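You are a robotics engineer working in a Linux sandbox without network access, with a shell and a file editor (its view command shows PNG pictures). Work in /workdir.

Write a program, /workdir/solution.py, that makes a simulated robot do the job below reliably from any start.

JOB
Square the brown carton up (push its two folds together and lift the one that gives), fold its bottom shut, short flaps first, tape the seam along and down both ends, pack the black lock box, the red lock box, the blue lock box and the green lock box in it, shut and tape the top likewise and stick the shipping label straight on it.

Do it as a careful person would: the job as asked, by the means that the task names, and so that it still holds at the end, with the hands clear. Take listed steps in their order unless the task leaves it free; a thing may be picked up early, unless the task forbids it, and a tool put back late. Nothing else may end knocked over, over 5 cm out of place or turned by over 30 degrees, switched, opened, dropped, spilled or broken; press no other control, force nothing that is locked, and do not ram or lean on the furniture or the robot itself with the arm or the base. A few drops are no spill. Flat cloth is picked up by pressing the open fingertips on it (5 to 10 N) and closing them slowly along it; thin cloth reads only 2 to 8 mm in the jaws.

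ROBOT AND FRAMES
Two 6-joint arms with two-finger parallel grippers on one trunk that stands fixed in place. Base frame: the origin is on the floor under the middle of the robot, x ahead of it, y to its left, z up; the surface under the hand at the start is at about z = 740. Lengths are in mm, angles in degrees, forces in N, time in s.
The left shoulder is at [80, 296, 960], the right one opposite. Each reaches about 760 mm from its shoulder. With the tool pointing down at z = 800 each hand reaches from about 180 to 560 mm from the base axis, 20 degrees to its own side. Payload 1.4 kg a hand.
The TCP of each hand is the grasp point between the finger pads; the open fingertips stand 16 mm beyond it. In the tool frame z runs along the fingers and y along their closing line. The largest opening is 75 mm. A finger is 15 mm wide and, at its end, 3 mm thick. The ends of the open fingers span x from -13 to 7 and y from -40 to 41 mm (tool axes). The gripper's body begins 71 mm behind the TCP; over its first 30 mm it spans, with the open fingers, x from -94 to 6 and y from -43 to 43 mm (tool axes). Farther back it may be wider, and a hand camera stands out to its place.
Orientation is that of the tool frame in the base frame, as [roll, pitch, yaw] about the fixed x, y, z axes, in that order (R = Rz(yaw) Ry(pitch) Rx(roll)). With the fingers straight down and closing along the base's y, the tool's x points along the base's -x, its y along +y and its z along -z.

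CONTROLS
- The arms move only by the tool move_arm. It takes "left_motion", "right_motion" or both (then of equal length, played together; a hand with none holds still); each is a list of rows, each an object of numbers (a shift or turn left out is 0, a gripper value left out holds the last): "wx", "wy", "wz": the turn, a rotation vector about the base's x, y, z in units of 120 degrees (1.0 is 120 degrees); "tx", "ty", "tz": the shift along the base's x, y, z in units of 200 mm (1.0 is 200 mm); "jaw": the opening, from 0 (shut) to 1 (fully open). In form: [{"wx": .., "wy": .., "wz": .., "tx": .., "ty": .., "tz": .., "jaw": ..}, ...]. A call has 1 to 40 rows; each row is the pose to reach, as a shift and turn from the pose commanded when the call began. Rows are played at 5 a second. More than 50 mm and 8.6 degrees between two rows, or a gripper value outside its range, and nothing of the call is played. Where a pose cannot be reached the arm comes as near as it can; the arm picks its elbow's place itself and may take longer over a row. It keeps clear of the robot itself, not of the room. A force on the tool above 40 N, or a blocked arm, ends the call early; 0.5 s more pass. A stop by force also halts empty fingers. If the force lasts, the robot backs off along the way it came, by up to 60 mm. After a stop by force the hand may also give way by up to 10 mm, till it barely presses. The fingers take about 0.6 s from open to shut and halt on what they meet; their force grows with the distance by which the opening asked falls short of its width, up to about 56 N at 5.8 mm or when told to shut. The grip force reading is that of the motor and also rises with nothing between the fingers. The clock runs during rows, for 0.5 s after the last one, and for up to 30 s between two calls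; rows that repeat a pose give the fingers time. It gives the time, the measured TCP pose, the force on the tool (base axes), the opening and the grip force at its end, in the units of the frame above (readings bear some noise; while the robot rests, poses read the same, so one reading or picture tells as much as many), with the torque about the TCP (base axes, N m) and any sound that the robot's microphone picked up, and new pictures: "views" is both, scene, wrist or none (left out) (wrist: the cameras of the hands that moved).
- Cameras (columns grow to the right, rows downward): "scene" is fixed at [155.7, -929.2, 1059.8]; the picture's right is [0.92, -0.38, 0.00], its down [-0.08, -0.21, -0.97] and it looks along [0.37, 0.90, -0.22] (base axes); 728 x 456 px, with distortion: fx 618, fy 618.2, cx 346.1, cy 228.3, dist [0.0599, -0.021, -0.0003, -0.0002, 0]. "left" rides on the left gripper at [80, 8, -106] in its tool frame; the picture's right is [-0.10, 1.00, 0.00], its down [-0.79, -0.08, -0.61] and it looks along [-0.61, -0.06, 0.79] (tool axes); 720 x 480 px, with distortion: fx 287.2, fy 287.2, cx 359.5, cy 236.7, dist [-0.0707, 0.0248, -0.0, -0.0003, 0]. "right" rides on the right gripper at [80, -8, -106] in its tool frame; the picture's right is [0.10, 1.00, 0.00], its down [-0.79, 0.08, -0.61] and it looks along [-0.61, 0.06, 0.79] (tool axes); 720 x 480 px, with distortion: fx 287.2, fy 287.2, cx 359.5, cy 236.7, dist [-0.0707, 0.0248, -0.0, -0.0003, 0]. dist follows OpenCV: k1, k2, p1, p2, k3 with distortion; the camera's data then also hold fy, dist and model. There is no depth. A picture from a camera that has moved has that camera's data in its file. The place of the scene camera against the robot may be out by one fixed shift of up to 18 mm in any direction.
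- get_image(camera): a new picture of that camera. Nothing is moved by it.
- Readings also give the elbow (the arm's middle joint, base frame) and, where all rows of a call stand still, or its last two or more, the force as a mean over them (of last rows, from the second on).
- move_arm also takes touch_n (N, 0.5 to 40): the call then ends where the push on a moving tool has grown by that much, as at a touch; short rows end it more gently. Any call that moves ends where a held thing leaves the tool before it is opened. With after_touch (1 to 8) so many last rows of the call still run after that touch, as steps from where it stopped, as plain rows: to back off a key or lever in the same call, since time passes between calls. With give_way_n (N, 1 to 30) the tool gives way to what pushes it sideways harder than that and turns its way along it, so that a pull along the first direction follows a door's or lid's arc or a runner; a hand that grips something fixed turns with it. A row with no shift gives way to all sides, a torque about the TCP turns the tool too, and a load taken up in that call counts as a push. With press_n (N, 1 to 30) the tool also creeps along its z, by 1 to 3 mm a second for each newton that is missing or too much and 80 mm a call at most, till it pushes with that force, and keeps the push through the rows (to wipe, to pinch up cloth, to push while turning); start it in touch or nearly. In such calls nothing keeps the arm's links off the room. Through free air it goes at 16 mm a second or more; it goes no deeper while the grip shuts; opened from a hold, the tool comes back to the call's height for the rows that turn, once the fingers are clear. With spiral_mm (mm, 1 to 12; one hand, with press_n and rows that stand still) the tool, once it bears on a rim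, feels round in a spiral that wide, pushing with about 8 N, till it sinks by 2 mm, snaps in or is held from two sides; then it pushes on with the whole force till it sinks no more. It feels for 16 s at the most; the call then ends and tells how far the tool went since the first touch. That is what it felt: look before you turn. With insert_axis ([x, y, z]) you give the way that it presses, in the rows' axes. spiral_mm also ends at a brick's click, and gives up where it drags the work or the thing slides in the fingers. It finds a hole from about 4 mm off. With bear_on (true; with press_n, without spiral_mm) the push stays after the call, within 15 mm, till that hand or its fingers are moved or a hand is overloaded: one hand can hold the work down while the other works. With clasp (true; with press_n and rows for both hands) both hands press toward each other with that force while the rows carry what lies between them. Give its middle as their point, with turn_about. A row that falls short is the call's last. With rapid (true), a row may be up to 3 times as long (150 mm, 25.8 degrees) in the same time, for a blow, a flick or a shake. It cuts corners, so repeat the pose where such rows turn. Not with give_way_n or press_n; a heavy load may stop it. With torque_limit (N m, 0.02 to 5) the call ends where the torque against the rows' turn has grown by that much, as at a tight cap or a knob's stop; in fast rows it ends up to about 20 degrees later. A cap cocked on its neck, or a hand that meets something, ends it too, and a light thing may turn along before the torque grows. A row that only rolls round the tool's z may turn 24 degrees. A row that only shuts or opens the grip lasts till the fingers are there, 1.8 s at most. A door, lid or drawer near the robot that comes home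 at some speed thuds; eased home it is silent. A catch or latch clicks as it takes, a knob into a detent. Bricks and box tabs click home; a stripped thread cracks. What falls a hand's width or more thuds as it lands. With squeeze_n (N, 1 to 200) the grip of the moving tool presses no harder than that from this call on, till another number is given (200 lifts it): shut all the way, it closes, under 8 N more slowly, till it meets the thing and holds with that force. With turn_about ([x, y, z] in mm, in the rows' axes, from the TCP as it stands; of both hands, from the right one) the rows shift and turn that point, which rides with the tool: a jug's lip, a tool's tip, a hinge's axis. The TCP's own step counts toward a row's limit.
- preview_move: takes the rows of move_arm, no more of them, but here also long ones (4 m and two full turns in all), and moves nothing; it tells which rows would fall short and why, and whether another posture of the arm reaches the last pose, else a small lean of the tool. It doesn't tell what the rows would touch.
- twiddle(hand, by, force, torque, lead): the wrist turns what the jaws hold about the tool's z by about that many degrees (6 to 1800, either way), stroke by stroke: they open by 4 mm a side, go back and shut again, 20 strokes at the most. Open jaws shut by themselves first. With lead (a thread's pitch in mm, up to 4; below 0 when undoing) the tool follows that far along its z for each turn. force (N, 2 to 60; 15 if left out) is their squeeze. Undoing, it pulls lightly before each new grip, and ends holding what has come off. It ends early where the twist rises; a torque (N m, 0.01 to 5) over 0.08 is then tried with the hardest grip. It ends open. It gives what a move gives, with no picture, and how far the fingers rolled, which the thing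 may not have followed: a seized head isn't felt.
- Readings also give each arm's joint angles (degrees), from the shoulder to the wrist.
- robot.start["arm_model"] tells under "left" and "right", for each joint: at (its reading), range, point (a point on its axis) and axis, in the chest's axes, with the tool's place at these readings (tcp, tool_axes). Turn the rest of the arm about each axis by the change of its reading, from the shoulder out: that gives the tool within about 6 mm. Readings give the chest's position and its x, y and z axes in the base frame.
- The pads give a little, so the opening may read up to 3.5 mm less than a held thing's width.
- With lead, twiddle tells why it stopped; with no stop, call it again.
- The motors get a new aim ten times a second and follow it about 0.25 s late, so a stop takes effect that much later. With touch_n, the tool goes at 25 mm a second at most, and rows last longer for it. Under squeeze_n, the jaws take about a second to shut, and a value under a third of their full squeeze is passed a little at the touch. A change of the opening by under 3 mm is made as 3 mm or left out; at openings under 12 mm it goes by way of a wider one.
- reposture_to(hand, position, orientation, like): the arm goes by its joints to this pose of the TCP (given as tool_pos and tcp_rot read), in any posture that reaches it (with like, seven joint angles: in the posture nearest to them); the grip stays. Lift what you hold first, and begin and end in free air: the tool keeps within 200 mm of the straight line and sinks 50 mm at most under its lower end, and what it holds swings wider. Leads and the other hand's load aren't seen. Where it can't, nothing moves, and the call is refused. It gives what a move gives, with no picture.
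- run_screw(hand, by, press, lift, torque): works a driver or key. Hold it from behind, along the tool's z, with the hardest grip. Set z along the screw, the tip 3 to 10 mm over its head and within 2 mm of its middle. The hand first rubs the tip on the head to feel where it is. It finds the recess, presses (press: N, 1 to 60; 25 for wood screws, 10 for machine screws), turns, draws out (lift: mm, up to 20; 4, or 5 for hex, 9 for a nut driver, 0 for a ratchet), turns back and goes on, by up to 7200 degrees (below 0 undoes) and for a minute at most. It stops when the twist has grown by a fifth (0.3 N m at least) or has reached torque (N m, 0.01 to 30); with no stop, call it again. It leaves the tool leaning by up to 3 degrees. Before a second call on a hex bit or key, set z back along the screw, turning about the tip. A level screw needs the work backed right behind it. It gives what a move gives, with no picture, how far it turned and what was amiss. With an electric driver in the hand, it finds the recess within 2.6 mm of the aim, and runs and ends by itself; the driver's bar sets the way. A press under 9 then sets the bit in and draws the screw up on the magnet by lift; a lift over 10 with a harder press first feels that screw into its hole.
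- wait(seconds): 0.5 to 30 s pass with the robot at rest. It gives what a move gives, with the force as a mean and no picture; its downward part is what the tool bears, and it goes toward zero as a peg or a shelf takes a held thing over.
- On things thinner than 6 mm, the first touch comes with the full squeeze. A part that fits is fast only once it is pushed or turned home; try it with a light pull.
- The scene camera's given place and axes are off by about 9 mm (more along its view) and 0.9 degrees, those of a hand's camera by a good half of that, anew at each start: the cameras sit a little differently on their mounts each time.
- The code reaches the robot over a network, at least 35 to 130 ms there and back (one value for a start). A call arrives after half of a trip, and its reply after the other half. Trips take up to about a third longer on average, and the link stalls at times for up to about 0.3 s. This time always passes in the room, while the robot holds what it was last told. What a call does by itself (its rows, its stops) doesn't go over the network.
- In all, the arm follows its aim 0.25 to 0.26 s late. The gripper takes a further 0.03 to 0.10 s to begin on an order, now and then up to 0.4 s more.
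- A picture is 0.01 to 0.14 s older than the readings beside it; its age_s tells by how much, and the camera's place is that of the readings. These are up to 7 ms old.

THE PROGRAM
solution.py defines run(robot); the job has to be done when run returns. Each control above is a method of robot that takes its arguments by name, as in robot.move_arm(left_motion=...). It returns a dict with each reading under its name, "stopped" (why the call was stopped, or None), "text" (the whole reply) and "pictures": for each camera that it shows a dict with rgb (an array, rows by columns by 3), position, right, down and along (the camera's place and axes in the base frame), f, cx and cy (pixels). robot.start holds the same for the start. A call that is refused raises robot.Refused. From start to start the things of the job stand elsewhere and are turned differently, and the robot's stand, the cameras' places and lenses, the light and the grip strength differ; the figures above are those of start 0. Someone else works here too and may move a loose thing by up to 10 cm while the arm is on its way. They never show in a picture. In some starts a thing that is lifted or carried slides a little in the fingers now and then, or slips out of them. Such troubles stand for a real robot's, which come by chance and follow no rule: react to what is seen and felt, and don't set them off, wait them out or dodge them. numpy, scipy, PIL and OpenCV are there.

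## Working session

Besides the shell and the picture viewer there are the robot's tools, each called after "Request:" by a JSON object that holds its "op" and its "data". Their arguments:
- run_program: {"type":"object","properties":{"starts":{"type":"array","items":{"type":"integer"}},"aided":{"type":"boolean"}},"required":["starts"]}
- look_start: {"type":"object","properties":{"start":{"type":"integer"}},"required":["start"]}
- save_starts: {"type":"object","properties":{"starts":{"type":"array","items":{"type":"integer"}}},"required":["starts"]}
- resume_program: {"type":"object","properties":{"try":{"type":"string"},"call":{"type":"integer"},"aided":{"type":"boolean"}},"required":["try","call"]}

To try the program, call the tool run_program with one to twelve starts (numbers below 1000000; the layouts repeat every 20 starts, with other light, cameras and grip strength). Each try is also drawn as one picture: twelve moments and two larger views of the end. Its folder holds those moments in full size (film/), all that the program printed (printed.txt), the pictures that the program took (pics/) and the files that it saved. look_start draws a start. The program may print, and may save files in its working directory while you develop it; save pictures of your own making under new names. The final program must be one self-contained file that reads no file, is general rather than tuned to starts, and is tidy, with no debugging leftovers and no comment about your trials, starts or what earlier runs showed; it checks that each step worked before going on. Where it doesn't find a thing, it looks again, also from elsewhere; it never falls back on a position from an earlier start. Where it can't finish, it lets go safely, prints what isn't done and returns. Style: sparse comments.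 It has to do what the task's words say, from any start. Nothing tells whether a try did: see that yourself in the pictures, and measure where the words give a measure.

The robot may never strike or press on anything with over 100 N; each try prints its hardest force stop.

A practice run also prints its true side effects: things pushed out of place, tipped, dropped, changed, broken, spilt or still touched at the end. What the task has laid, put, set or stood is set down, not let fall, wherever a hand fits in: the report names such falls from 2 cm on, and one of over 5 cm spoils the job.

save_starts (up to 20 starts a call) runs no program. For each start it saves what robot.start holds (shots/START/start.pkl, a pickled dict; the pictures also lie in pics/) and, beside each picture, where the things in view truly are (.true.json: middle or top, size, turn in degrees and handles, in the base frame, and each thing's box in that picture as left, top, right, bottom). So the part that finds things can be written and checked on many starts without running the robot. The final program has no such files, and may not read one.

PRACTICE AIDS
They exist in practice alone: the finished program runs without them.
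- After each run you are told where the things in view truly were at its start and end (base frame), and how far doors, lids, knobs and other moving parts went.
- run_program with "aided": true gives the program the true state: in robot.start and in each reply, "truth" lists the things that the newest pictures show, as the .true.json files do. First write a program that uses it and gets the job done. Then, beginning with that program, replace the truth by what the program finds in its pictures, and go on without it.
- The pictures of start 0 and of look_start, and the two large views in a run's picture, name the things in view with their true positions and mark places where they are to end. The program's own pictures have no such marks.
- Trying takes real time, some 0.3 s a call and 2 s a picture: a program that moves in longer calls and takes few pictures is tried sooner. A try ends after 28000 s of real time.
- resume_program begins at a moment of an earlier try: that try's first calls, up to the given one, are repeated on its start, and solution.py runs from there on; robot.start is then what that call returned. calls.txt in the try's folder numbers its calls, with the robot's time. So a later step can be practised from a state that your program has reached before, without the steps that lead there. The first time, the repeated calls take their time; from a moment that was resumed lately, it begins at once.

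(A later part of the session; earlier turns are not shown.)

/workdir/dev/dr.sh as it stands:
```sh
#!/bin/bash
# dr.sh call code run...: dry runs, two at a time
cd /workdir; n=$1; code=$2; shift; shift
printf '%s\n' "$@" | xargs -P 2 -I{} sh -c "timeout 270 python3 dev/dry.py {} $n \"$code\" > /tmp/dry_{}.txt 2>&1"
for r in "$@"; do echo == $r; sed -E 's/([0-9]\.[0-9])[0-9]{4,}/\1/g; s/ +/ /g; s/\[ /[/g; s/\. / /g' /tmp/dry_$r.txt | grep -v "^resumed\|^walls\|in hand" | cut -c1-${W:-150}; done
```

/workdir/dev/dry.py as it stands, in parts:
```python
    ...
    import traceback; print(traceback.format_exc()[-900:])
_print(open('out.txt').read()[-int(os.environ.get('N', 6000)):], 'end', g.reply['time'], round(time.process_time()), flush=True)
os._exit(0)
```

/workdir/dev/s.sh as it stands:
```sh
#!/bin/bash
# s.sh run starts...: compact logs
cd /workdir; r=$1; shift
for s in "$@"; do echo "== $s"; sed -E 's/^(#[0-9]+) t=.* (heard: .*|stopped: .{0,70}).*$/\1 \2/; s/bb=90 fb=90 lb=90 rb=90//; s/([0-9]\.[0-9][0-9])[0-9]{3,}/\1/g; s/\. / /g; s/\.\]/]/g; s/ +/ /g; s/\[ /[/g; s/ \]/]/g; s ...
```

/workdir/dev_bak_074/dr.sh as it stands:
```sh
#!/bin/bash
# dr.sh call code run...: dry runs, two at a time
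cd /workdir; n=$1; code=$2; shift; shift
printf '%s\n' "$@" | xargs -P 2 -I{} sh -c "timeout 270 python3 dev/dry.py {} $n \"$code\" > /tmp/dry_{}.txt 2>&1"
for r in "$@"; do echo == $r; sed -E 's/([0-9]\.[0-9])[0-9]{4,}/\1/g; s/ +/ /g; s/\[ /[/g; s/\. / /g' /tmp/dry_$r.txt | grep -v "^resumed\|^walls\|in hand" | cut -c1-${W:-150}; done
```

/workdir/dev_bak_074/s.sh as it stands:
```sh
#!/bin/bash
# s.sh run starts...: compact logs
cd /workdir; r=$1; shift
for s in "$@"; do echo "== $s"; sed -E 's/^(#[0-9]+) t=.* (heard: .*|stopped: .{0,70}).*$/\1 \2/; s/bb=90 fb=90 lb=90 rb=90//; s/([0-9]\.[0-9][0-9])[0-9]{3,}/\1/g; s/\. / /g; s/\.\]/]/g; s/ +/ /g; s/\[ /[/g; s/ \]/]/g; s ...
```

```bash
cd /workdir; N=2500 dev/dr.sh 17 "g.do(1)" 074_start100 074_start121 074_start142 074_start163 2>&1 | grep -v "^ *close\|stays\|^pin\|^square" | cut -c1-150
```

```text
== 074_start100
.5 (71) | l [408.8 -36.1 844.8] err [0.6 -5.8 9.9] F [-2.7 3.6 -20.6] w 22 | r [342.9 -29.8 830.8] err [-2.2 7.3 -3.8] F [3.7 -4.9 0.9] w 22 heard: ri
#350 t=792.9 (71) | l [408.8 -36.1 844.8] err [0.6 -5.8 9.9] F [-2.7 3.6 -20.6] w 22 | r [341.3 -30 815.7] err [-2.2 7.3 -3.8] F [3.7 -4.9 0.9] w 22 h
#351 t=794.3 (71) | l [408.7 -36.1 844.7] err [0.6 -5.8 9.9] F [-2.7 3.6 -20.6] w 22 | r [339.5 -28.8 799.5] err [-2.2 7.3 -3.8] F [3.7 -4.8 0.9] w 22
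#352 t=795.7 (71) | l [408.7 -36.1 844.7] err [0.6 -5.8 9.9] F [-2.7 3.6 -20.6] w 22 | r [338 -27.3 782.8] err [-2.3 7.3 -3.8] F [3.7 -4.8 0.9] w 22 h
#353 t=797.1 (71) | l [408.4 -35.9 844.6] err [0.4 -5.7 9.8] F [-2.2 3 -20.6] w 22 | r [336.7 -26.7 783.8] err [-2.5 6.6 -2.9] F [3.1 -4.1 0.9] w 22 h
#354 t=798.5 (71) | l [408.3 -35.9 844.6] err [0.4 -5.7 9.8] F [-2.2 3 -20.6] w 22 | r [335.6 -25.2 783.6] err [-2.9 7 -2.6] F [3.1 -4.2 1 ] w 22 hear
#355 t=799.9 (71) | l [408.3 -35.9 844.5] err [0.4 -5.7 9.8] F [-2.2 3 -20.6] w 22 | r [334 -23.2 783.7] err [-3.4 7.3 -2.2] F [3.1 -4.3 1.1] w 22 hea
#356 t=801.7 (71) | l [407 -35.3 843.9] err [-0.9 -5.1 9.2] F [0.3 -0.1 -20.6] w 22 | r [333.1 -24.9 785.4] err [0 -0 -0.] F [-0 0 0.] w 22 heard: rip
#357 t=803.5 (71) | l [407 -35.3 843.9] err [-0.9 -5.1 9.2] F [0.3 -0.1 -20.6] w 22 | r [324.7 -11.1 875 ] err [-0 -0 0.] F [-0 0 0.] w 22 heard: rip
#358 t=804.9 (71) | l [407.8 -30.2 864.7] err [0 0 0.] F [-0 0 -0.] w 22 heard: rip
#359 t=811.9 (73) | r [580.3 -338.6 804.9] err [0 -0 -0.] F [-0 -0 0.] w 22 heard: rip
#360 t=813.5 (73) | r [580.3 -338.6 769.9] err [0 -0 -0.] F [-0 -0 0.] w 22 heard: rip
sealed True True
STEP 8 putting the tape gun back 365 823.1 73
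move gun [469.4 -414.3 14.9] -70 0 0 30.0
#369 t=831.5 (73) | r [580.3 -338.6 805 ] err [0 0 0.] F [0 0 -0.] w 22 heard: rip
#370 t=833.5 (73) | r [626.2 -427.9 805 ] err [0 -0 -0.] F [0 -0 -0.] w 22 heard: rip
#371 t=835.1 (73) | r [626.2 -427.9 770 ] err [-0 0 -0.] F [0 -0 -0.] w 22 heard: rip
STEP 9 labelling 375 840.7 73
label 12.5 10 0 1
dabs 27.9 0 0 90
 stuck [0 0 -0.] []
dabs 27.9 0 0 90
STEP 10 clearing the hands 463 969.1 80
DONE 464 971.1
 end 971.1 80
== 074_start121
3 0.3] w 22 heard: rip
#351 t=787.7 (75) | l [396.1 5.2 848.7] err [2.6 -4.3 13.9] F [-3.4 4.1 -21.1] w 22 | r [326.9 12 830.1] err [-3.1 9.1 -4.7] F [3.6 -5 1.1] w 22 heard
#352 t=789.1 (75) | l [396 5.2 848.7] err [2.6 -4.3 13.9] F [-3.4 4.1 -21.1] w 22 | r [324.8 12 815.4] err [-3.1 9.2 -4.7] F [3.7 -5 1.1] w 22 heard: 
#353 t=790.5 (75) | l [396 5.2 848.7] err [2.6 -4.3 13.8] F [-3.4 4.1 -21.1] w 22 | r [323 13.2 799.4] err [-3.2 9.2 -4.7] F [3.7 -5 1.1] w 22 heard: 
#354 t=791.9 (75) | l [396 5.3 848.7] err [2.6 -4.3 13.8] F [-3.4 4.1 -21.1] w 22 | r [321.5 14.7 782.7] err [-3.2 9.3 -4.7] F [3.7 -5 1.1] w 22 heard
#355 t=793.3 (75) | l [395.8 5.4 848.5] err [2.5 -4.2 13.7] F [-2.9 3.5 -21 ] w 22 | r [320.5 14.7 784.1] err [-3.3 8.3 -3.4] F [3 -4.2 1 ] w 22 heard
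#356 t=794.7 (75) | l [395.8 5.4 848.5] err [2.5 -4.2 13.7] F [-2.9 3.5 -21 ] w 22 | r [319.5 16.2 783.9] err [-3.7 8.7 -2.9] F [3 -4.3 1.1] w 22 hear
#357 t=796.1 (75) | l [395.8 5.4 848.5] err [2.5 -4.2 13.7] F [-2.9 3.5 -21 ] w 22 | r [318 18.1 784 ] err [-4.2 8.9 -2.3] F [3 -4.4 1.2] w 22 heard: 
#358 t=797.7 (75) | l [395 5.8 847.6] err [1.8 -3.8 12.8] F [-0.3 0.4 -20.9] w 22 | r [317.9 14.8 785.7] err [0 0 0.] F [0 0 0.] w 22 heard: rip
#359 t=799.5 (75) | l [395 5.8 847.6] err [1.8 -3.8 12.8] F [-0.3 0.4 -20.9] w 22 | r [310 28.4 875 ] err [-0 0 0.] F [0 0 0.] w 22 heard: rip
#360 t=800.9 (75) | l [393.2 9.6 864.8] err [-0 0 0.] F [0 -0 -0.] w 22 heard: rip
#361 t=805.7 (76) | r [367.6 -514.9 804.9] err [-0 0 0.] F [0 -0 -0.] w 22 heard: rip
#362 t=807.3 (76) | r [367.6 -514.9 769.9] err [-0 0 -0.] F [0 -0 -0.] w 22 heard: rip
sealed True True
STEP 8 putting the tape gun back 367 819.9 76
move gun [393.4 -357.3 5.8] -70 0 0 30.0
#371 t=827.3 (76) | r [367.6 -514.9 805 ] err [-0 0 0.] F [-0 0 0.] w 22 heard: rip
#372 t=829.9 (76) | r [545.9 -395.6 804.9] err [0 -0 0.] F [0 0 0.] w 22 heard: rip
#373 t=831.5 (76) | r [545.9 -395.6 769.9] err [0 -0 -0.] F [-0 0 0.] w 22 heard: rip
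STEP 9 labelling 377 836.9 77
label 10.0 20 0 -1
dabs 29.5 10 0 90
 stuck [0 0 0.] []
dabs 29.5 10 0 90
STEP 10 clearing the hands 465 965.7 82
DONE 466 967.9
 end 967.9 82
== 074_start142
0.3] w 22 heard: rip
#349 t=787.8 (72) | l [409.5 -36.8 844 ] err [1.4 -6.6 9.1] F [-2.7 3.7 -20.5] w 22 | r [342.3 -28.9 830.3] err [-2.8 8.1 -4.4] F [3.7 -5 1.1] w 22 he
#350 t=789.2 (72) | l [409.5 -36.7 844 ] err [1.4 -6.6 9.1] F [-2.7 3.7 -20.5] w 22 | r [340.7 -29.3 815.5] err [-2.8 8.2 -4.4] F [3.7 -5 1.1] w 22 he
#351 t=790.6 (72) | l [409.4 -36.7 843.9] err [1.4 -6.6 9.1] F [-2.7 3.7 -20.5] w 22 | r [338.9 -28 799.4] err [-2.8 8.2 -4.4] F [3.7 -5 1.1] w 22 hea
#352 t=792.0 (72) | l [409.4 -36.7 843.9] err [1.4 -6.6 9.1] F [-2.7 3.7 -20.5] w 22 | r [337.4 -26.5 782.7] err [-2.9 8.2 -4.4] F [3.7 -5 1.1] w 22 h
#353 t=793.4 (72) | l [409.1 -36.5 843.7] err [1.1 -6.4 8.9] F [-2.2 3.1 -20.5] w 22 | r [336.4 -26.4 784.1] err [-2.9 7.4 -3.3] F [3 -4.3 1 ] w 22 he
#354 t=794.8 (72) | l [409 -36.5 843.7] err [1.1 -6.4 8.9] F [-2.2 3.1 -20.5] w 22 | r [335.4 -24.8 783.9] err [-3.3 7.7 -2.8] F [3 -4.4 1.1] w 22 hea
#355 t=796.2 (72) | l [409 -36.4 843.7] err [1.1 -6.4 8.9] F [-2.2 3.1 -20.5] w 22 | r [333.8 -22.9 783.9] err [-3.7 7.9 -2.3] F [2.9 -4.5 1.2] w 22 h
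#356 t=797.8 (72) | l [407.6 -35.5 842.9] err [-0.2 -5.5 8.1] F [0.4 -0.1 -20.5] w 22 | r [333.2 -25.2 785.6] err [0 -0 -0.] F [0 0 -0.] w 22 heard: r
#357 t=799.6 (72) | l [407.6 -35.5 842.9] err [-0.2 -5.5 8.1] F [0.4 -0.1 -20.5] w 22 | r [324.7 -11.1 875 ] err [-0 0 0.] F [0 0 -0.] w 22 heard: rip
#358 t=801.0 (72) | l [407.8 -30 864.8] err [0 0 0.] F [0 -0 -0.] w 22 heard: rip
#359 t=807.6 (73) | r [620.3 -378.6 804.9] err [-0 0 0.] F [-0 0 0.] w 22 heard: rip
#360 t=809.2 (73) | r [620.3 -378.5 769.9] err [-0 0 0.] F [-0 0 0.] w 22 heard: rip
sealed True True
STEP 8 putting the tape gun back 365 819.4 73
move gun [514.8 -492.2 10.1] -70 0 0 30.0
#369 t=827.4 (73) | r [620.3 -378.6 805 ] err [0 -0 -0.] F [0 -0 0.] w 22 heard: rip
#370 t=829.6 (73) | r [669.8 -519 805 ] err [0 0 0.] F [0 -0 -0.] w 22 heard: rip
#371 t=831.2 (73) | r [669.8 -519 770 ] err [0 0 0.] F [0 -0 -0.] w 22 heard: rip
STEP 9 labelling 375 836.8 73
label 11.25 15 0 1
dabs 29.5 10 0 90
 stuck [0 0 0.] []
dabs 29.5 10 0 90
STEP 10 clearing the hands 463 965.8 80
DONE 464 968.0
 end 968.0 80
== 074_start163
d: rip
#353 t=797.1 (68) | l [424.1 -35.5 843.5] err [0.7 -5 8.6] F [-2.6 3.5 -20.3] w 22 | r [357.6 -28.8 830.4] err [-2.5 8.3 -4.2] F [3.6 -5 1.1] w 22 hea
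#354 t=798.5 (68) | l [424 -35.5 843.5] err [0.7 -5 8.6] F [-2.6 3.5 -20.3] w 22 | r [355.6 -29 815.6] err [-2.5 8.3 -4.2] F [3.6 -5 1.1] w 22 heard: 
#355 t=799.9 (68) | l [424 -35.5 843.5] err [0.7 -5 8.6] F [-2.6 3.5 -20.3] w 22 | r [353.8 -27.8 799.4] err [-2.5 8.4 -4.2] F [3.6 -5 1.1] w 22 heard
#356 t=801.3 (68) | l [424 -35.5 843.5] err [0.7 -5 8.6] F [-2.6 3.5 -20.3] w 22 | r [352.3 -26.4 782.8] err [-2.6 8.4 -4.2] F [3.6 -5 1.1] w 22 heard
#357 t=802.7 (68) | l [423.7 -35.3 843.4] err [0.5 -4.9 8.5] F [-2.1 2.9 -20.3] w 22 | r [351.1 -26.2 784 ] err [-2.7 7.5 -3.1] F [3 -4.3 1 ] w 22 hea
#358 t=804.1 (68) | l [423.7 -35.3 843.3] err [0.5 -4.9 8.5] F [-2.1 2.9 -20.3] w 22 | r [350.1 -24.7 783.8] err [-3.1 7.8 -2.7] F [3 -4.3 1.1] w 22 h
#359 t=805.5 (68) | l [423.7 -35.3 843.3] err [0.5 -4.9 8.5] F [-2.1 2.9 -20.3] w 22 | r [348.6 -22.8 783.8] err [-3.6 8 -2.2] F [2.9 -4.4 1.2] w 22 h
#360 t=807.3 (68) | l [422.6 -34.8 842.7] err [-0.6 -4.4 7.9] F [0.5 -0.2 -20.3] w 22 | r [348 -25.1 785.6] err [-0 -0 -0.] F [0 0 -0.] w 22 heard: ri
#361 t=809.1 (68) | l [422.6 -34.8 842.7] err [-0.6 -4.4 7.9] F [0.5 -0.2 -20.3] w 22 | r [339.8 -11.3 875 ] err [0 -0 0.] F [0 0 -0.] w 22 heard: rip
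#362 t=810.5 (68) | l [423.1 -30.4 864.8] err [0 0 0.] F [-0 0 0.] w 22 heard: rip
#363 t=816.9 (69) | r [640.2 -318.6 804.9] err [0 0 -0.] F [0 0 -0.] w 22 heard: rip
#364 t=818.5 (69) | r [640.2 -318.6 769.9] err [0 -0 -0.] F [0 0 -0.] w 22 heard: rip
sealed True True
STEP 8 putting the tape gun back 369 828.3 69
move gun [498.9 -385.4 1.8] -70 0 0 30.0
#373 t=836.1 (69) | r [640.3 -318.6 805 ] err [0 0 0.] F [-0 0 -0.] w 22 heard: rip
#374 t=838.5 (69) | r [648.5 -434.1 805 ] err [0 0 0.] F [0 -0 -0.] w 22 heard: rip
#375 t=840.1 (69) | r [648.5 -434.1 769.9] err [0 0 0.] F [0 -0 -0.] w 22 heard: rip
STEP 9 labelling 379 845.5 69
label 11.25 15 0 -1
dabs 27.9 10 0 90
 stuck [0 0 -0.] []
dabs 28.5 0 0 90
STEP 10 clearing the hands 467 974.1 75
DONE 468 976.1
 end 976.1 75
```

```bash
cd /workdir; sed -i "s/^_print(open('out.txt').read()\[/_print(''.join(l for l in open('out.txt') if l[0] != '#')[/" dev/dry.py; tail -3 dev/dry.py | cut -c1-150
```

```text
    import traceback; print(traceback.format_exc()[-900:])
_print(''.join(l for l in open('out.txt') if l[0] != '#')[-int(os.environ.get('N', 6000)):], 'end', g.reply['time'], round(time.process_time()), flush
os._exit(0)
```

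Request:
{"op": "run_program", "data": {"starts": [100,121,142,163,184,206], "aided": true}}

```text
start 100: the program ran to its end; ended at 459 s after 186 calls; force stops 0; side effects: none; picture: runs/077_start100/film.png
truly, at the start (base frame, mm): brown carton middle [415.0, -91.0, 742.0], turned -110.0 degrees; black lock box middle [336.0, 121.0, 758.0], turned -149.0 degrees; brown carton inside top [378.0, -78.0, 818.0], turned -110.0 degrees; red lock box middle [314.0, 288.0, 758.0], turned 158.0 degrees; blue lock box middle [522.0, 112.0, 758.0], turned 165.0 degrees; green lock box middle [478.0, 234.0, 758.0], turned -9.0 degrees; shipping label middle [679.0, 115.0, 815.0], turned -83.0 degrees; brown carton front bottom flap middle [336.0, -63.0, 742.0], turned to 0.0 degrees (shut 90.0, open 0.0); brown carton left bottom flap middle [352.0, -31.0, 748.0], turned to 0.0 degrees (shut 90.0, open 0.0); brown carton back bottom flap middle [286.0, -204.0, 751.0], turned to 0.0 degrees (shut 90.0, open 0.0); brown carton left wall middle [427.0, -58.0, 748.0], turned to 2.0 degrees (shut 90.0, open 0.0); brown carton right bottom flap middle [278.0, -239.0, 744.0], turned to -0.0 degrees (shut 90.0, open 0.0); brown carton back wall middle [365.0, -232.0, 751.0], turned to 178.0 degrees (shut 90.0, open 0.0); brown carton right wall middle [353.0, -266.0, 744.0], turned to 2.0 degrees (shut 90.0, open 0.0); brown carton left top flap middle [502.0, -85.0, 748.0], turned to 0.0 degrees (shut 90.0, open 0.0); brown carton front top flap middle [494.0, -120.0, 742.0], turned to 0.0 degrees (shut 90.0, open 0.0)
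truly, at the end (base frame, mm): brown carton middle [537.0, -120.0, 861.0], turned 8.0 degrees; black lock box middle [336.0, 121.0, 758.0], turned -149.0 degrees; brown carton inside top [527.0, -44.0, 901.0], turned 8.0 degrees; blue lock box middle [522.0, 112.0, 758.0], turned 165.0 degrees; green lock box middle [478.0, 234.0, 758.0], turned -9.0 degrees; shipping label middle [679.0, 115.0, 815.0], turned -83.0 degrees; blue tape gun middle [450.0, -434.0, 769.0], turned 62.0 degrees; brown carton left wall middle [417.0, -58.0, 861.0], turned to 89.0 degrees (shut 90.0, open 0.0); brown carton left bottom flap middle [455.0, -54.0, 903.0], turned to 90.0 degrees (shut 90.0, open 0.0); brown carton left top flap middle [418.0, -58.0, 782.0], turned to 1.3 degrees (shut 90.0, open 0.0); brown carton front bottom flap middle [532.0, -82.0, 907.0], turned to 90.2 degrees (shut 90.0, open 0.0); brown carton front top flap middle [537.0, -120.0, 778.0], turned to 0.3 degrees (shut 90.0, open 0.0); brown carton back wall middle [519.0, 32.0, 861.0], turned to 91.0 degrees (shut 90.0, open 0.0); brown carton back bottom flap middle [524.0, -5.0, 907.0], turned to 90.3 degrees (shut 90.0, open 0.0)
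truly, parts that move: brown carton front bottom flap turns from 90 (shut) to 0 (open) degrees: 0 at the start, -1.9 to 90.3 on the way, 90.2 at the end; brown carton left bottom flap turns from 90 (shut) to 0 (open) degrees: 0 at the start, 0 to 121.7 on the way, 90 at the end; brown carton back bottom flap turns from 90 (shut) to 0 (open) degrees: 0 at the start, -12.5 to 90.3 on the way, 90.3 at the end; brown carton left wall turns from 90 (shut) to 0 (open) degrees: 2 at the start, 2 to 91.9 on the way, 89 at the end; brown carton right bottom flap turns from 90 (shut) to 0 (open) degrees: -0 at the start, -0 to 123.5 on the way, 90 at the end; brown carton back wall turns from 90 (shut) to 0 (open) degrees: 178 at the start, 45 to 178 on the way, 91 at the end; brown carton right wall turns from 90 (shut) to 0 (open) degrees: 2 at the start, 2 to 135 on the way, 89 at the end; brown carton left top flap turns from 90 (shut) to 0 (open) degrees: 0 at the start, 0 to 2.5 on the way, 1.3 at the end

start 121: the program ran to its end; ended at 461 s after 186 calls; force stops 0; side effects: none; picture: runs/077_start121/film.png
truly, at the start (base frame, mm): brown carton middle [470.0, -23.0, 742.0], turned -82.0 degrees; black lock box middle [268.0, 166.0, 758.0], turned -104.0 degrees; brown carton inside top [430.0, -29.0, 818.0], turned -82.0 degrees; red lock box middle [314.0, 290.0, 758.0], turned 99.0 degrees; blue lock box middle [472.0, 174.0, 758.0], turned 136.0 degrees; green lock box middle [455.0, 325.0, 758.0], turned 154.0 degrees; shipping label middle [630.0, 228.0, 815.0], turned -102.0 degrees; brown carton left bottom flap middle [385.0, 0.0, 748.0], turned to 0.0 degrees (shut 90.0, open 0.0); brown carton front bottom flap middle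 [387.0, -35.0, 742.0], turned to 0.0 degrees (shut 90.0, open 0.0); brown carton left wall middle [465.0, 12.0, 748.0], turned to 2.0 degrees (shut 90.0, open 0.0); brown carton back bottom flap middle [409.0, -183.0, 751.0], turned to 0.0 degrees (shut 90.0, open 0.0); brown carton back wall middle [492.0, -171.0, 751.0], turned to 178.0 degrees (shut 90.0, open 0.0); brown carton left top flap middle [544.0, 23.0, 748.0], turned to 0.0 degrees (shut 90.0, open 0.0); brown carton front top flap middle [553.0, -11.0, 742.0], turned to 0.0 degrees (shut 90.0, open 0.0); label feeder middle [656.0, 223.0, 777.0], turned -102.0 degrees; brown carton back top flap middle [574.0, -159.0, 751.0], turned to 0.0 degrees (shut 90.0, open 0.0)
truly, at the end (base frame, mm): brown carton middle [469.0, -119.0, 861.0], turned -22.0 degrees; black lock box middle [268.0, 166.0, 758.0], turned -104.0 degrees; brown carton inside top [498.0, -48.0, 901.0], turned -22.0 degrees; red lock box middle [314.0, 290.0, 758.0], turned 99.0 degrees; blue lock box middle [471.0, 182.0, 758.0], turned 137.0 degrees; green lock box middle [455.0, 325.0, 758.0], turned 154.0 degrees; shipping label middle [630.0, 228.0, 815.0], turned -102.0 degrees; blue tape gun middle [355.0, -368.0, 769.0], turned -60.0 degrees; brown carton front bottom flap middle [483.0, -84.0, 907.0], turned to 90.2 degrees (shut 90.0, open 0.0); brown carton left bottom flap middle [432.0, -22.0, 903.0], turned to 90.0 degrees (shut 90.0, open 0.0); brown carton front top flap middle [469.0, -120.0, 778.0], turned to -1.3 degrees (shut 90.0, open 0.0); brown carton left wall middle [397.0, -6.0, 861.0], turned to 88.0 degrees (shut 90.0, open 0.0); brown carton left top flap middle [397.0, -6.0, 782.0], turned to -0.0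 degrees (shut 90.0, open 0.0); brown carton right bottom flap middle [569.0, -76.0, 903.0], turned to 90.0 degrees (shut 90.0, open 0.0); brown carton back bottom flap middle [517.0, -14.0, 907.0], turned to 90.3 degrees (shut 90.0, open 0.0); brown carton back wall middle [532.0, 21.0, 861.0], turned to 92.0 degrees (shut 90.0, open 0.0)
truly, parts that move: brown carton left bottom flap turns from 90 (shut) to 0 (open) degrees: 0 at the start, 0 to 119.8 on the way, 90 at the end; brown carton front bottom flap turns from 90 (shut) to 0 (open) degrees: 0 at the start, -0.1 to 90.3 on the way, 90.2 at the end; brown carton left wall turns from 90 (shut) to 0 (open) degrees: 2 at the start, 2 to 92 on the way, 88 at the end; brown carton back bottom flap turns from 90 (shut) to 0 (open) degrees: 0 at the start, -14.7 to 90.3 on the way, 90.3 at the end; brown carton back wall turns from 90 (shut) to 0 (open) degrees: 178 at the start, 45 to 178 on the way, 92 at the end; brown carton left top flap turns from 90 (shut) to 0 (open) degrees: 0 at the start, 0 to 0 on the way, -0 at the end; brown carton front top flap turns from 90 (shut) to 0 (open) degrees: 0 at the start, -6.9 to 1.3 on the way, -1.3 at the end; brown carton back top flap turns from 90 (shut) to 0 (open) degrees: 0 at the start, -0.4 to 2.4 on the way, 0.4 at the end

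start 142: the program ran to its end; ended at 248 s after 82 calls; force stops 0; side effects: none; picture: runs/077_start142/film.png
truly, at the start (base frame, mm): brown carton middle [384.0, -91.0, 742.0], turned -90.0 degrees; black lock box middle [368.0, 74.0, 758.0], turned 164.0 degrees; brown carton inside top [344.0, -91.0, 818.0], turned -90.0 degrees; red lock box middle [311.0, 221.0, 758.0], turned -41.0 degrees; blue lock box middle [620.0, -31.0, 758.0], turned -16.0 degrees; green lock box middle [453.0, 223.0, 758.0], turned 52.0 degrees; shipping label middle [625.0, 130.0, 815.0], turned -90.0 degrees; brown carton left bottom flap middle [304.0, -56.0, 748.0], turned to 0.0 degrees (shut 90.0, open 0.0); brown carton front bottom flap middle [300.0, -91.0, 742.0], turned to 0.0 degrees (shut 90.0, open 0.0); brown carton left wall middle [384.0, -56.0, 748.0], turned to 2.0 degrees (shut 90.0, open 0.0); brown carton back bottom flap middle [300.0, -241.0, 751.0], turned to 0.0 degrees (shut 90.0, open 0.0); brown carton back wall middle [384.0, -241.0, 751.0], turned to 178.0 degrees (shut 90.0, open 0.0); brown carton right bottom flap middle [304.0, -276.0, 744.0], turned to -0.0 degrees (shut 90.0, open 0.0); brown carton left top flap middle [464.0, -56.0, 748.0], turned to 0.0 degrees (shut 90.0, open 0.0); brown carton front top flap middle [468.0, -91.0, 742.0], turned to 0.0 degrees (shut 90.0, open 0.0); brown carton right wall middle [383.0, -276.0, 744.0], turned to 2.0 degrees (shut 90.0, open 0.0)
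truly, at the end (base frame, mm): brown carton middle [456.0, -94.0, 742.0], turned -99.0 degrees; black lock box middle [370.0, 92.0, 758.0], turned 175.0 degrees; red lock box middle [311.0, 221.0, 758.0], turned -41.0 degrees; blue lock box middle [639.0, -29.0, 758.0], turned -11.0 degrees; green lock box middle [453.0, 223.0, 758.0], turned 52.0 degrees; shipping label middle [625.0, 130.0, 815.0], turned -90.0 degrees; brown carton right bottom flap middle [359.0, -190.0, 819.0], turned to -0.0 degrees (shut 90.0, open 0.0); brown carton right wall middle [438.0, -202.0, 819.0], turned to 91.6 degrees (shut 90.0, open 0.0); brown carton back bottom flap middle [373.0, -77.0, 896.0], turned to -0.2 degrees (shut 90.0, open 0.0); brown carton back wall middle [456.0, -90.0, 895.0], turned to 88.4 degrees (shut 90.0, open 0.0); brown carton right top flap middle [517.0, -215.0, 819.0], turned to -0.0 degrees (shut 90.0, open 0.0); brown carton front bottom flap middle [373.0, -81.0, 742.0], turned to -0.0 degrees (shut 90.0, open 0.0); brown carton left bottom flap middle [394.0, 30.0, 819.0], turned to 1.3 degrees (shut 90.0, open 0.0); brown carton back top flap middle [539.0, -103.0, 895.0], turned to 0.0 degrees (shut 90.0, open 0.0); blue tape gun middle [514.0, -496.0, 769.0], turned 10.0 degrees; brown carton left wall middle [474.0, 18.0, 819.0], turned to 91.6 degrees (shut 90.0, open 0.0)
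truly, parts that move: brown carton left bottom flap turns from 90 (shut) to 0 (open) degrees: 0 at the start, 0 to 2.6 on the way, 1.3 at the end; brown carton front bottom flap turns from 90 (shut) to 0 (open) degrees: 0 at the start, -0.1 to 0 on the way, -0 at the end; brown carton left wall turns from 90 (shut) to 0 (open) degrees: 2 at the start, 2 to 135 on the way, 91.6 at the end; brown carton back bottom flap turns from 90 (shut) to 0 (open) degrees: 0 at the start, -0.2 to 0 on the way, -0.2 at the end; brown carton back wall turns from 90 (shut) to 0 (open) degrees: 178 at the start, 45 to 178 on the way, 88.4 at the end; brown carton right bottom flap turns from 90 (shut) to 0 (open) degrees: -0 at the start, -0 to -0 on the way, -0 at the end; brown carton left top flap turns from 90 (shut) to 0 (open) degrees: 0 at the start, 0 to 0.6 on the way, 0.6 at the end; brown carton front top flap turns from 90 (shut) to 0 (open) degrees: 0 at the start, 0 to 0 on the way, 0 at the end

start 163: the program ran to its end; ended at 456 s after 190 calls; force stops 0; side effects: none; picture: runs/077_start163/film.png
truly, at the start (base frame, mm): brown carton middle [449.0, -12.0, 742.0], turned -90.0 degrees; black lock box middle [455.0, 172.0, 758.0], turned 76.0 degrees; brown carton inside top [410.0, -12.0, 818.0], turned -90.0 degrees; red lock box middle [367.0, 295.0, 758.0], turned 22.0 degrees; blue lock box middle [587.0, 175.0, 758.0], turned -74.0 degrees; green lock box middle [517.0, 300.0, 758.0], turned -6.0 degrees; shipping label middle [691.0, 159.0, 815.0], turned -93.0 degrees; brown carton front bottom flap middle [366.0, -11.0, 742.0], turned to 0.0 degrees (shut 90.0, open 0.0); brown carton left bottom flap middle [370.0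, 24.0, 748.0], turned to 0.0 degrees (shut 90.0, open 0.0); brown carton back bottom flap middle [365.0, -161.0, 751.0], turned to 0.0 degrees (shut 90.0, open 0.0); brown carton right bottom flap middle [368.0, -196.0, 744.0], turned to -0.0 degrees (shut 90.0, open 0.0); brown carton left wall middle [450.0, 23.0, 748.0], turned to 2.0 degrees (shut 90.0, open 0.0); brown carton back wall middle [449.0, -162.0, 751.0], turned to 178.0 degrees (shut 90.0, open 0.0); brown carton right wall middle [448.0, -197.0, 744.0], turned to 2.0 degrees (shut 90.0, open 0.0); brown carton left top flap middle [530.0, 23.0, 748.0], turned to 0.0 degrees (shut 90.0, open 0.0); brown carton front top flap middle [533.0, -12.0, 742.0], turned to 0.0 degrees (shut 90.0, open 0.0)
truly, at the end (base frame, mm): brown carton middle [536.0, -120.0, 861.0], turned 11.0 degrees; black lock box middle [453.0, 187.0, 758.0], turned 80.0 degrees; brown carton inside top [521.0, -45.0, 901.0], turned 11.0 degrees; red lock box middle [367.0, 295.0, 758.0], turned 22.0 degrees; blue lock box middle [589.0, 176.0, 758.0], turned -72.0 degrees; green lock box middle [517.0, 300.0, 758.0], turned -6.0 degrees; shipping label middle [691.0, 159.0, 815.0], turned -93.0 degrees; brown carton left wall middle [413.0, -65.0, 861.0], turned to 88.9 degrees (shut 90.0, open 0.0); brown carton left bottom flap middle [450.0, -59.0, 903.0], turned to 90.0 degrees (shut 90.0, open 0.0); blue tape gun middle [518.0, -419.0, 769.0], turned 61.0 degrees; brown carton left top flap middle [413.0, -65.0, 782.0], turned to 1.2 degrees (shut 90.0, open 0.0); brown carton front bottom flap middle [528.0, -83.0, 907.0], turned to 90.2 degrees (shut 90.0, open 0.0); brown carton back wall middle [510.0, 31.0, 861.0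], turned to 91.1 degrees (shut 90.0, open 0.0); brown carton front top flap middle [535.0, -120.0, 778.0], turned to 0.8 degrees (shut 90.0, open 0.0); brown carton back bottom flap middle [517.0, -6.0, 907.0], turned to 90.3 degrees (shut 90.0, open 0.0)
truly, parts that move: brown carton front bottom flap turns from 90 (shut) to 0 (open) degrees: 0 at the start, -3.4 to 90.3 on the way, 90.2 at the end; brown carton left bottom flap turns from 90 (shut) to 0 (open) degrees: 0 at the start, 0 to 122.3 on the way, 90 at the end; brown carton back bottom flap turns from 90 (shut) to 0 (open) degrees: 0 at the start, -13.6 to 90.3 on the way, 90.3 at the end; brown carton right bottom flap turns from 90 (shut) to 0 (open) degrees: -0 at the start, -0 to 121.8 on the way, 90 at the end; brown carton left wall turns from 90 (shut) to 0 (open) degrees: 2 at the start, 2 to 135 on the way, 88.9 at the end; brown carton back wall turns from 90 (shut) to 0 (open) degrees: 178 at the start, 45 to 178 on the way, 91.1 at the end; brown carton right wall turns from 90 (shut) to 0 (open) degrees: 2 at the start, 2 to 135 on the way, 88.9 at the end; brown carton left top flap turns from 90 (shut) to 0 (open) degrees: 0 at the start, 0 to 2.6 on the way, 1.2 at the end

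start 184: the program ran to its end; ended at 629 s after 240 calls; force stops 0; side effects: none; picture: runs/077_start184/film.png
truly, at the start (base frame, mm): brown carton middle [309.0, -85.0, 742.0], turned -95.0 degrees; black lock box middle [288.0, 162.0, 758.0], turned 129.0 degrees; brown carton inside top [269.0, -81.0, 818.0], turned -95.0 degrees; red lock box middle [255.0, 291.0, 758.0], turned -107.0 degrees; blue lock box middle [433.0, 168.0, 758.0], turned 39.0 degrees; green lock box middle [371.0, 320.0, 758.0], turned -83.0 degrees; shipping label middle [622.0, 162.0, 815.0], turned -58.0 degrees; brown carton left wall middle [312.0, -50.0, 748.0], turned to 2.0 degrees (shut 90.0, open 0.0); brown carton left bottom flap middle [232.0, -42.0, 748.0], turned to 0.0 degrees (shut 90.0, open 0.0); brown carton front bottom flap middle [225.0, -77.0, 742.0], turned to 0.0 degrees (shut 90.0, open 0.0); brown carton left top flap middle [391.0, -57.0, 748.0], turned to 0.0 degrees (shut 90.0, open 0.0); brown carton front top flap middle [392.0, -93.0, 742.0], turned to 0.0 degrees (shut 90.0, open 0.0); brown carton back wall middle [294.0, -234.0, 751.0], turned to 178.0 degrees (shut 90.0, open 0.0); brown carton back bottom flap middle [211.0, -226.0, 751.0], turned to 0.0 degrees (shut 90.0, open 0.0); brown carton back top flap middle [378.0, -242.0, 751.0], turned to 0.0 degrees (shut 90.0, open 0.0); brown carton right wall middle [291.0, -269.0, 744.0], turned to 2.0 degrees (shut 90.0, open 0.0)
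truly, at the end (base frame, mm): brown carton middle [459.0, -89.0, 787.0], turned -49.0 degrees; red lock box middle [307.0, 349.0, 758.0], turned -90.0 degrees; blue lock box middle [433.0, 168.0, 758.0], turned 39.0 degrees; shipping label middle [622.0, 162.0, 815.0], turned -58.0 degrees; brown carton back top flap middle [345.0, -191.0, 871.0], turned to 0.3 degrees (shut 90.0, open 0.0); brown carton back wall middle [345.0, -191.0, 787.0], turned to 90.6 degrees (shut 90.0, open 0.0); brown carton right top flap middle [476.0, -224.0, 867.0], turned to -0.1 degrees (shut 90.0, open 0.0); blue tape gun middle [405.0, -455.0, 769.0], turned 74.0 degrees; brown carton left top flap middle [328.0, -56.0, 867.0], turned to -0.0 degrees (shut 90.0, open 0.0); brown carton back bottom flap middle [373.0, -166.0, 742.0], turned to 90.2 degrees (shut 90.0, open 0.0); brown carton right wall middle [476.0, -224.0, 787.0], turned to 89.4 degrees (shut 90.0, open 0.0); brown carton front top flap middle [460.0, -89.0, 871.0], turned to -0.7 degrees (shut 90.0, open 0.0); brown carton right bottom flap middle [450.0, -196.0, 746.0], turned to 89.9 degrees (shut 90.0, open 0.0); brown carton left wall middle [328.0, -56.0, 787.0], turned to 89.4 degrees (shut 90.0, open 0.0); brown carton front bottom flap middle [431.0, -114.0, 742.0], turned to 90.2 degrees (shut 90.0, open 0.0)
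truly, parts that move: brown carton left wall turns from 90 (shut) to 0 (open) degrees: 2 at the start, 2 to 91.9 on the way, 89.4 at the end; brown carton left bottom flap turns from 90 (shut) to 0 (open) degrees: 0 at the start, 0 to 121.8 on the way, 89.9 at the end; brown carton front bottom flap turns from 90 (shut) to 0 (open) degrees: 0 at the start, 0 to 90.3 on the way, 90.2 at the end; brown carton left top flap turns from 90 (shut) to 0 (open) degrees: 0 at the start, 0 to 0 on the way, -0 at the end; brown carton front top flap turns from 90 (shut) to 0 (open) degrees: 0 at the start, -14.3 to 1.3 on the way, -0.7 at the end; brown carton back wall turns from 90 (shut) to 0 (open) degrees: 178 at the start, 45 to 178 on the way, 90.6 at the end; brown carton back bottom flap turns from 90 (shut) to 0 (open) degrees: 0 at the start, -15.5 to 90.3 on the way, 90.2 at the end; brown carton back top flap turns from 90 (shut) to 0 (open) degrees: 0 at the start, -0.2 to 1.8 on the way, 0.3 at the end

start 206: the program ran to its end; ended at 1408 s after 615 calls; force stops 0; side effects: none; picture: runs/077_start206/film.png
truly, at the start (base frame, mm): brown carton middle [355.0, -82.0, 742.0], turned -91.0 degrees; black lock box middle [356.0, 122.0, 758.0], turned -10.0 degrees; brown carton inside top [315.0, -81.0, 818.0], turned -91.0 degrees; red lock box middle [367.0, 276.0, 758.0], turned -13.0 degrees; blue lock box middle [634.0, -77.0, 758.0], turned 175.0 degrees; green lock box middle [525.0, 58.0, 758.0], turned -164.0 degrees; shipping label middle [636.0, 149.0, 815.0], turned -98.0 degrees; brown carton left bottom flap middle [276.0, -46.0, 748.0], turned to 0.0 degrees (shut 90.0, open 0.0); brown carton left wall middle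 [356.0, -47.0, 748.0], turned to 2.0 degrees (shut 90.0, open 0.0); brown carton front bottom flap middle [271.0, -81.0, 742.0], turned to 0.0 degrees (shut 90.0, open 0.0); brown carton left top flap middle [435.0, -48.0, 748.0], turned to 0.0 degrees (shut 90.0, open 0.0); brown carton front top flap middle [439.0, -83.0, 742.0], turned to 0.0 degrees (shut 90.0, open 0.0); brown carton back bottom flap middle [269.0, -231.0, 751.0], turned to 0.0 degrees (shut 90.0, open 0.0); brown carton back wall middle [353.0, -232.0, 751.0], turned to 178.0 degrees (shut 90.0, open 0.0); brown carton right bottom flap middle [272.0, -266.0, 744.0], turned to -0.0 degrees (shut 90.0, open 0.0); brown carton right wall middle [352.0, -267.0, 744.0], turned to 2.0 degrees (shut 90.0, open 0.0)
truly, at the end (base frame, mm): brown carton middle [471.0, -87.0, 787.0], turned -48.0 degrees; shipping label middle [396.0, -166.0, 835.0], turned -138.0 degrees; brown carton back top flap middle [387.0, -166.0, 833.0], turned to 90.2 degrees (shut 90.0, open 0.0); brown carton back wall middle [358.0, -191.0, 787.0], turned to 91.0 degrees (shut 90.0, open 0.0); brown carton right top flap middle [463.0, -195.0, 829.0], turned to 89.9 degrees (shut 90.0, open 0.0); brown carton left top flap middle [366.0, -84.0, 829.0], turned to 89.9 degrees (shut 90.0, open 0.0); brown carton back bottom flap middle [387.0, -166.0, 742.0], turned to 90.0 degrees (shut 90.0, open 0.0); brown carton front top flap middle [443.0, -113.0, 833.0], turned to 90.2 degrees (shut 90.0, open 0.0); brown carton right wall middle [489.0, -223.0, 787.0], turned to 89.0 degrees (shut 90.0, open 0.0); brown carton left wall middle [340.0, -56.0, 787.0], turned to 89.0 degrees (shut 90.0, open 0.0); blue tape gun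 middle [463.0, -520.0, 769.0], turned 7.0 degrees
truly, parts that move: brown carton left bottom flap turns from 90 (shut) to 0 (open) degrees: 0 at the start, 0 to 122 on the way, 89.7 at the end; brown carton left wall turns from 90 (shut) to 0 (open) degrees: 2 at the start, 2 to 90.8 on the way, 89 at the end; brown carton front bottom flap turns from 90 (shut) to 0 (open) degrees: 0 at the start, -2.2 to 90.3 on the way, 90 at the end; brown carton left top flap turns from 90 (shut) to 0 (open) degrees: 0 at the start, 0 to 119 on the way, 89.9 at the end; brown carton front top flap turns from 90 (shut) to 0 (open) degrees: 0 at the start, -14.6 to 90.3 on the way, 90.2 at the end; brown carton back bottom flap turns from 90 (shut) to 0 (open) degrees: 0 at the start, -14.9 to 90.3 on the way, 90 at the end; brown carton back wall turns from 90 (shut) to 0 (open) degrees: 178 at the start, 45.6 to 178 on the way, 91 at the end; brown carton right bottom flap turns from 90 (shut) to 0 (open) degrees: -0 at the start, -0 to 120.9 on the way, 89.7 at the end
```

```bash
cd /workdir; G="STEP|Trouble|TROUBLE|RECOV|MOVED|sealed|stopped|DONE|Not done|Error|unseen|TIGHT|aside|inspect" T=32 W=150 dev/s.sh 077 100 142 184 206
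```

```text
== 100
STEP 0 looking the table over 0 0.0 0
STEP 1 making room 17 81.2 35
STEP 2 squaring the carton up 17 81.2 35
STEP 3 standing it on end 34 126.6 38
 MOVED 39 flat [-63 -84 129] 59 91
 MOVED 40 flat [6 -5 -8] 0 91
STEP 4 folding and taping the bottom 44 153.6 42
 MOVED 131 flat [21 -4 1] 7 90
 MOVED 133 flat [49 5 5] 17 90
 MOVED 134 flat [75 91 34] 48 94
 MOVED 138 flat [15 -30 -38] -17 90
sealed False True
Trouble with folding and taping the bottom: no hold to carry the carton by
TROUBLE at 147
 inspect 153 [(0.94, 3155), (0.56, 2094), (0.61, 2261), (0.72, 2986), (0.56, 1766), (0.89, 3200)] (array([532.8, -44 , -261.4, -1.1, 86.4, 90 , 86.2, 
STEP 4 folding and taping the bottom 154 378.3 66
Trouble with folding and taping the bottom: no hold to carry the carton by
TROUBLE at 155
 inspect 161 [(0.93, 3216), (0.55, 2100), (0.61, 2274), (0.73, 2881), (0.57, 1796), (0.92, 3247)] (array([533.5, -43.1, -261.4, -0.7, 86.6, 90 , 87 , 
STEP 4 folding and taping the bottom 162 398.3 71
Trouble with folding and taping the bottom: no hold to carry the carton by
TROUBLE at 163
 inspect 169 [(0.93, 3230), (0.58, 2166), (0.62, 2271), (0.72, 2989), (0.58, 1804), (0.92, 3200)] (array([533.3, -43.1, -261.3, -0.7, 86.3, 90 , 86.6,
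STEP 4 folding and taping the bottom 170 419.1 77
Trouble with folding and taping the bottom: no hold to carry the carton by
TROUBLE at 171
 inspect 177 [(0.93, 3197), (0.58, 2126), (0.61, 2264), (0.72, 2991), (0.57, 1822), (0.93, 3238)] (array([532.6, -43.5, -261.3, -0.9, 88.5, 90 , 88.8,
STEP 4 folding and taping the bottom 178 438.7 82
Trouble with folding and taping the bottom: no hold to carry the carton by
TROUBLE at 179
 inspect 185 [(0.93, 3207), (0.6, 2215), (0.63, 2290), (0.73, 2906), (0.56, 1741), (0.92, 3312)] (array([533.2, -43.8, -261.5, -1 , 86.8, 90 , 87.2, 8
Not done: folding and taping the bottom, turning it over, packing the boxes, folding and taping the top, putting the tape gun back, labelling, clearin
== 142
STEP 0 looking the table over 0 0.0 1
STEP 1 making room 17 80.1 32
STEP 2 squaring the carton up 17 80.1 32
 MOVED 26 blue [17 3 0] 4 0
 MOVED 29 flat [69 -4 0] -8 0
 MOVED 42 black [2 17 0] 11 0
STEP 3 standing it on end 46 147.7 38
Trouble with standing it on end: no way to move the blue box
TROUBLE at 47
 inspect 53 [(0.87, 3338), (0.51, 1887), (0.55, 2034), (0.54, 1986), (0.87, 3324), (0.59, 2280)] (array([453.6, -91.8, -9.3, 1.5, -1.2, -0.6, -0.5, -0
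STEP 3 standing it on end 54 170.5 45
Trouble with standing it on end: no way to move the blue box
TROUBLE at 54
 inspect 60 [(0.89, 3226), (0.51, 1913), (0.53, 2002), (0.54, 1971), (0.89, 3225), (0.58, 2245)] (array([453.3, -92 , -9.2, 1.5, -1 , -0.2, -0.2, 1.5]
STEP 3 standing it on end 61 190.2 52
Trouble with standing it on end: no way to move the blue box
TROUBLE at 61
 inspect 67 [(0.88, 3274), (0.52, 1955), (0.55, 2055), (0.55, 2051), (0.88, 3222), (0.59, 2261)] (array([453.4, -91.8, -9.3, 1.4, -1.3, 0.3, -0.4, 0.3
STEP 3 standing it on end 68 209.8 58
Trouble with standing it on end: no way to move the blue box
TROUBLE at 68
 inspect 74 [(0.87, 3292), (0.5, 1842), (0.54, 2005), (0.54, 1936), (0.87, 3291), (0.59, 2314)] (array([453.3, -92.2, -9.1, 1.4, -1 , -0.1, -0.2, 0.2]
STEP 3 standing it on end 75 229.2 65
Trouble with standing it on end: no way to move the blue box
TROUBLE at 75
 inspect 81 [(0.85, 3343), (0.47, 1928), (0.55, 2046), (0.54, 1966), (0.85, 3344), (0.58, 2286)] (array([453.8, -91.9, -9.1, 1.4, -0.8, -0.7, -0.5, -0
Not done: standing it on end, folding and taping the bottom, turning it over, packing the boxes, folding and taping the top, putting the tape gun back
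== 184
 MOVED 164 flat [48 37 83] 0 168
 MOVED 165 flat [46 21 -49] -5 180
 aside right 169 [240 -330 990]
 TIGHT left 170 26 -6.0
 MOVED 174 flat [24 25 -102] -3 88
 MOVED 175 flat [5 -3 -7] 0 88
STEP 6 packing the boxes 179 450.5 73
 MOVED 193 flat [-9 -2 0] 2 90
 MOVED 193 black [-39 -31 0] 1 0
unseen []
 MOVED 199 red [36 49 1] 1 3
 MOVED 200 red [8 8 -1] 11 0
Trouble with packing the boxes: no way to move the red box
TROUBLE at 205
 inspect 211 [(0.87, 3478), (0.87, 3482), (0.73, 2770), (0.46, 2085)] (array([402.7, -141.2, 41.7, -0.5, -1.8, -2.3, -1.2, -1.1]), 0.87, 3475.82, Fals
STEP 6 packing the boxes 212 545.0 87
Trouble with packing the boxes: no way to move the red box
TROUBLE at 212
 inspect 218 [(0.77, 2723), (0.77, 2731), (0.63, 2131), (0.39, 1403)] (array([405.4, -143 , 41.9, -1.3, -1.8, -3.1, -2.2, -1.3]), 0.77, 2731.45, False
STEP 6 packing the boxes 219 566.9 94
Trouble with packing the boxes: no way to move the red box
TROUBLE at 219
 inspect 225 [(0.85, 3390), (0.85, 3374), (0.7, 2644), (0.43, 1806)] (array([402.8, -141.4, 41.7, -0.5, -1.8, -2.4, -1.4, -1.1]), 0.84, 3393.61, False
STEP 6 packing the boxes 226 587.8 101
Trouble with packing the boxes: no way to move the red box
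TROUBLE at 226
 inspect 232 [(0.86, 3426), (0.86, 3420), (0.72, 2685), (0.44, 1840)] (array([403 , -141.8, 41.6, -0.4, -2.2, -2.4, -0.9, -1.1]), 0.86, 3425.76, False
STEP 6 packing the boxes 233 608.3 107
Trouble with packing the boxes: no way to move the red box
TROUBLE at 233
 inspect 239 [(0.86, 3438), (0.86, 3451), (0.71, 2797), (0.46, 2058)] (array([402.9, -141.1, 41.7, -0.5, -1.9, -2.5, -1 , -1.2]), 0.86, 3444.47, False
Not done: packing the boxes, folding and taping the top, putting the tape gun back, labelling, clearing the hands
== 206
 MOVED 242 flat [6 -5 -8] 0 89
STEP 6 packing the boxes 246 604.3 94
 MOVED 260 black [-34 -27 0] 1 0
unseen []
#268 stopped: stopped in row 5 (left hand): the held thing left the tool; the comman
Trouble with packing the boxes: stopped in row 5 (left hand): the held thing left the tool; the commanded pose is now the measured one
TROUBLE at 268
 inspect 276 [(0.87, 3297), (0.87, 3281), (0.76, 2880), (0.49, 2042)] (array([409.9, -137.2, 40.1, -0 , -1.6, -2.3, -0.6, -0.2]), 0.87, 3296.59, False
STEP 6 packing the boxes 278 694.3 106
 aside left 288 [232.1 360.8 990]
 MOVED 302 red [-33 -32 0] 1 0
unseen []
 aside left 312 [240 330 990]
 MOVED 316 blue [-2 -4 -13] 0 1
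 MOVED 337 blue [2 1 -9] -1 0
unseen []
#345 stopped: stopped in row 6 (left hand): the held thing left the tool; the comman
Trouble with packing the boxes: stopped in row 6 (left hand): the held thing left the tool; the commanded pose is now the measured one
TROUBLE at 345
 inspect 353 [(0.82, 3292), (0.82, 3289), (0.69, 2916), (0.46, 1871)] (array([406.5, -141.2, 38.6, -0.5, -0.4, -2 , -0.4, -0.2]), 0.82, 3309.61, False
STEP 6 packing the boxes 355 900.5 134
 aside left 365 [232.1 360.8 990]
 MOVED 374 green [-6 0 -8] 0 15
unseen []
STEP 7 folding and taping the top 378 960.4 141
sealed False True
sealed False True
STEP 8 putting the tape gun back 516 1245.0 166
STEP 9 labelling 526 1264.3 167
 MOVED 532 shipping label [19 -3 84] 1 43
STEP 10 clearing the hands 614 1405.5 174
DONE 615 1407.6
```

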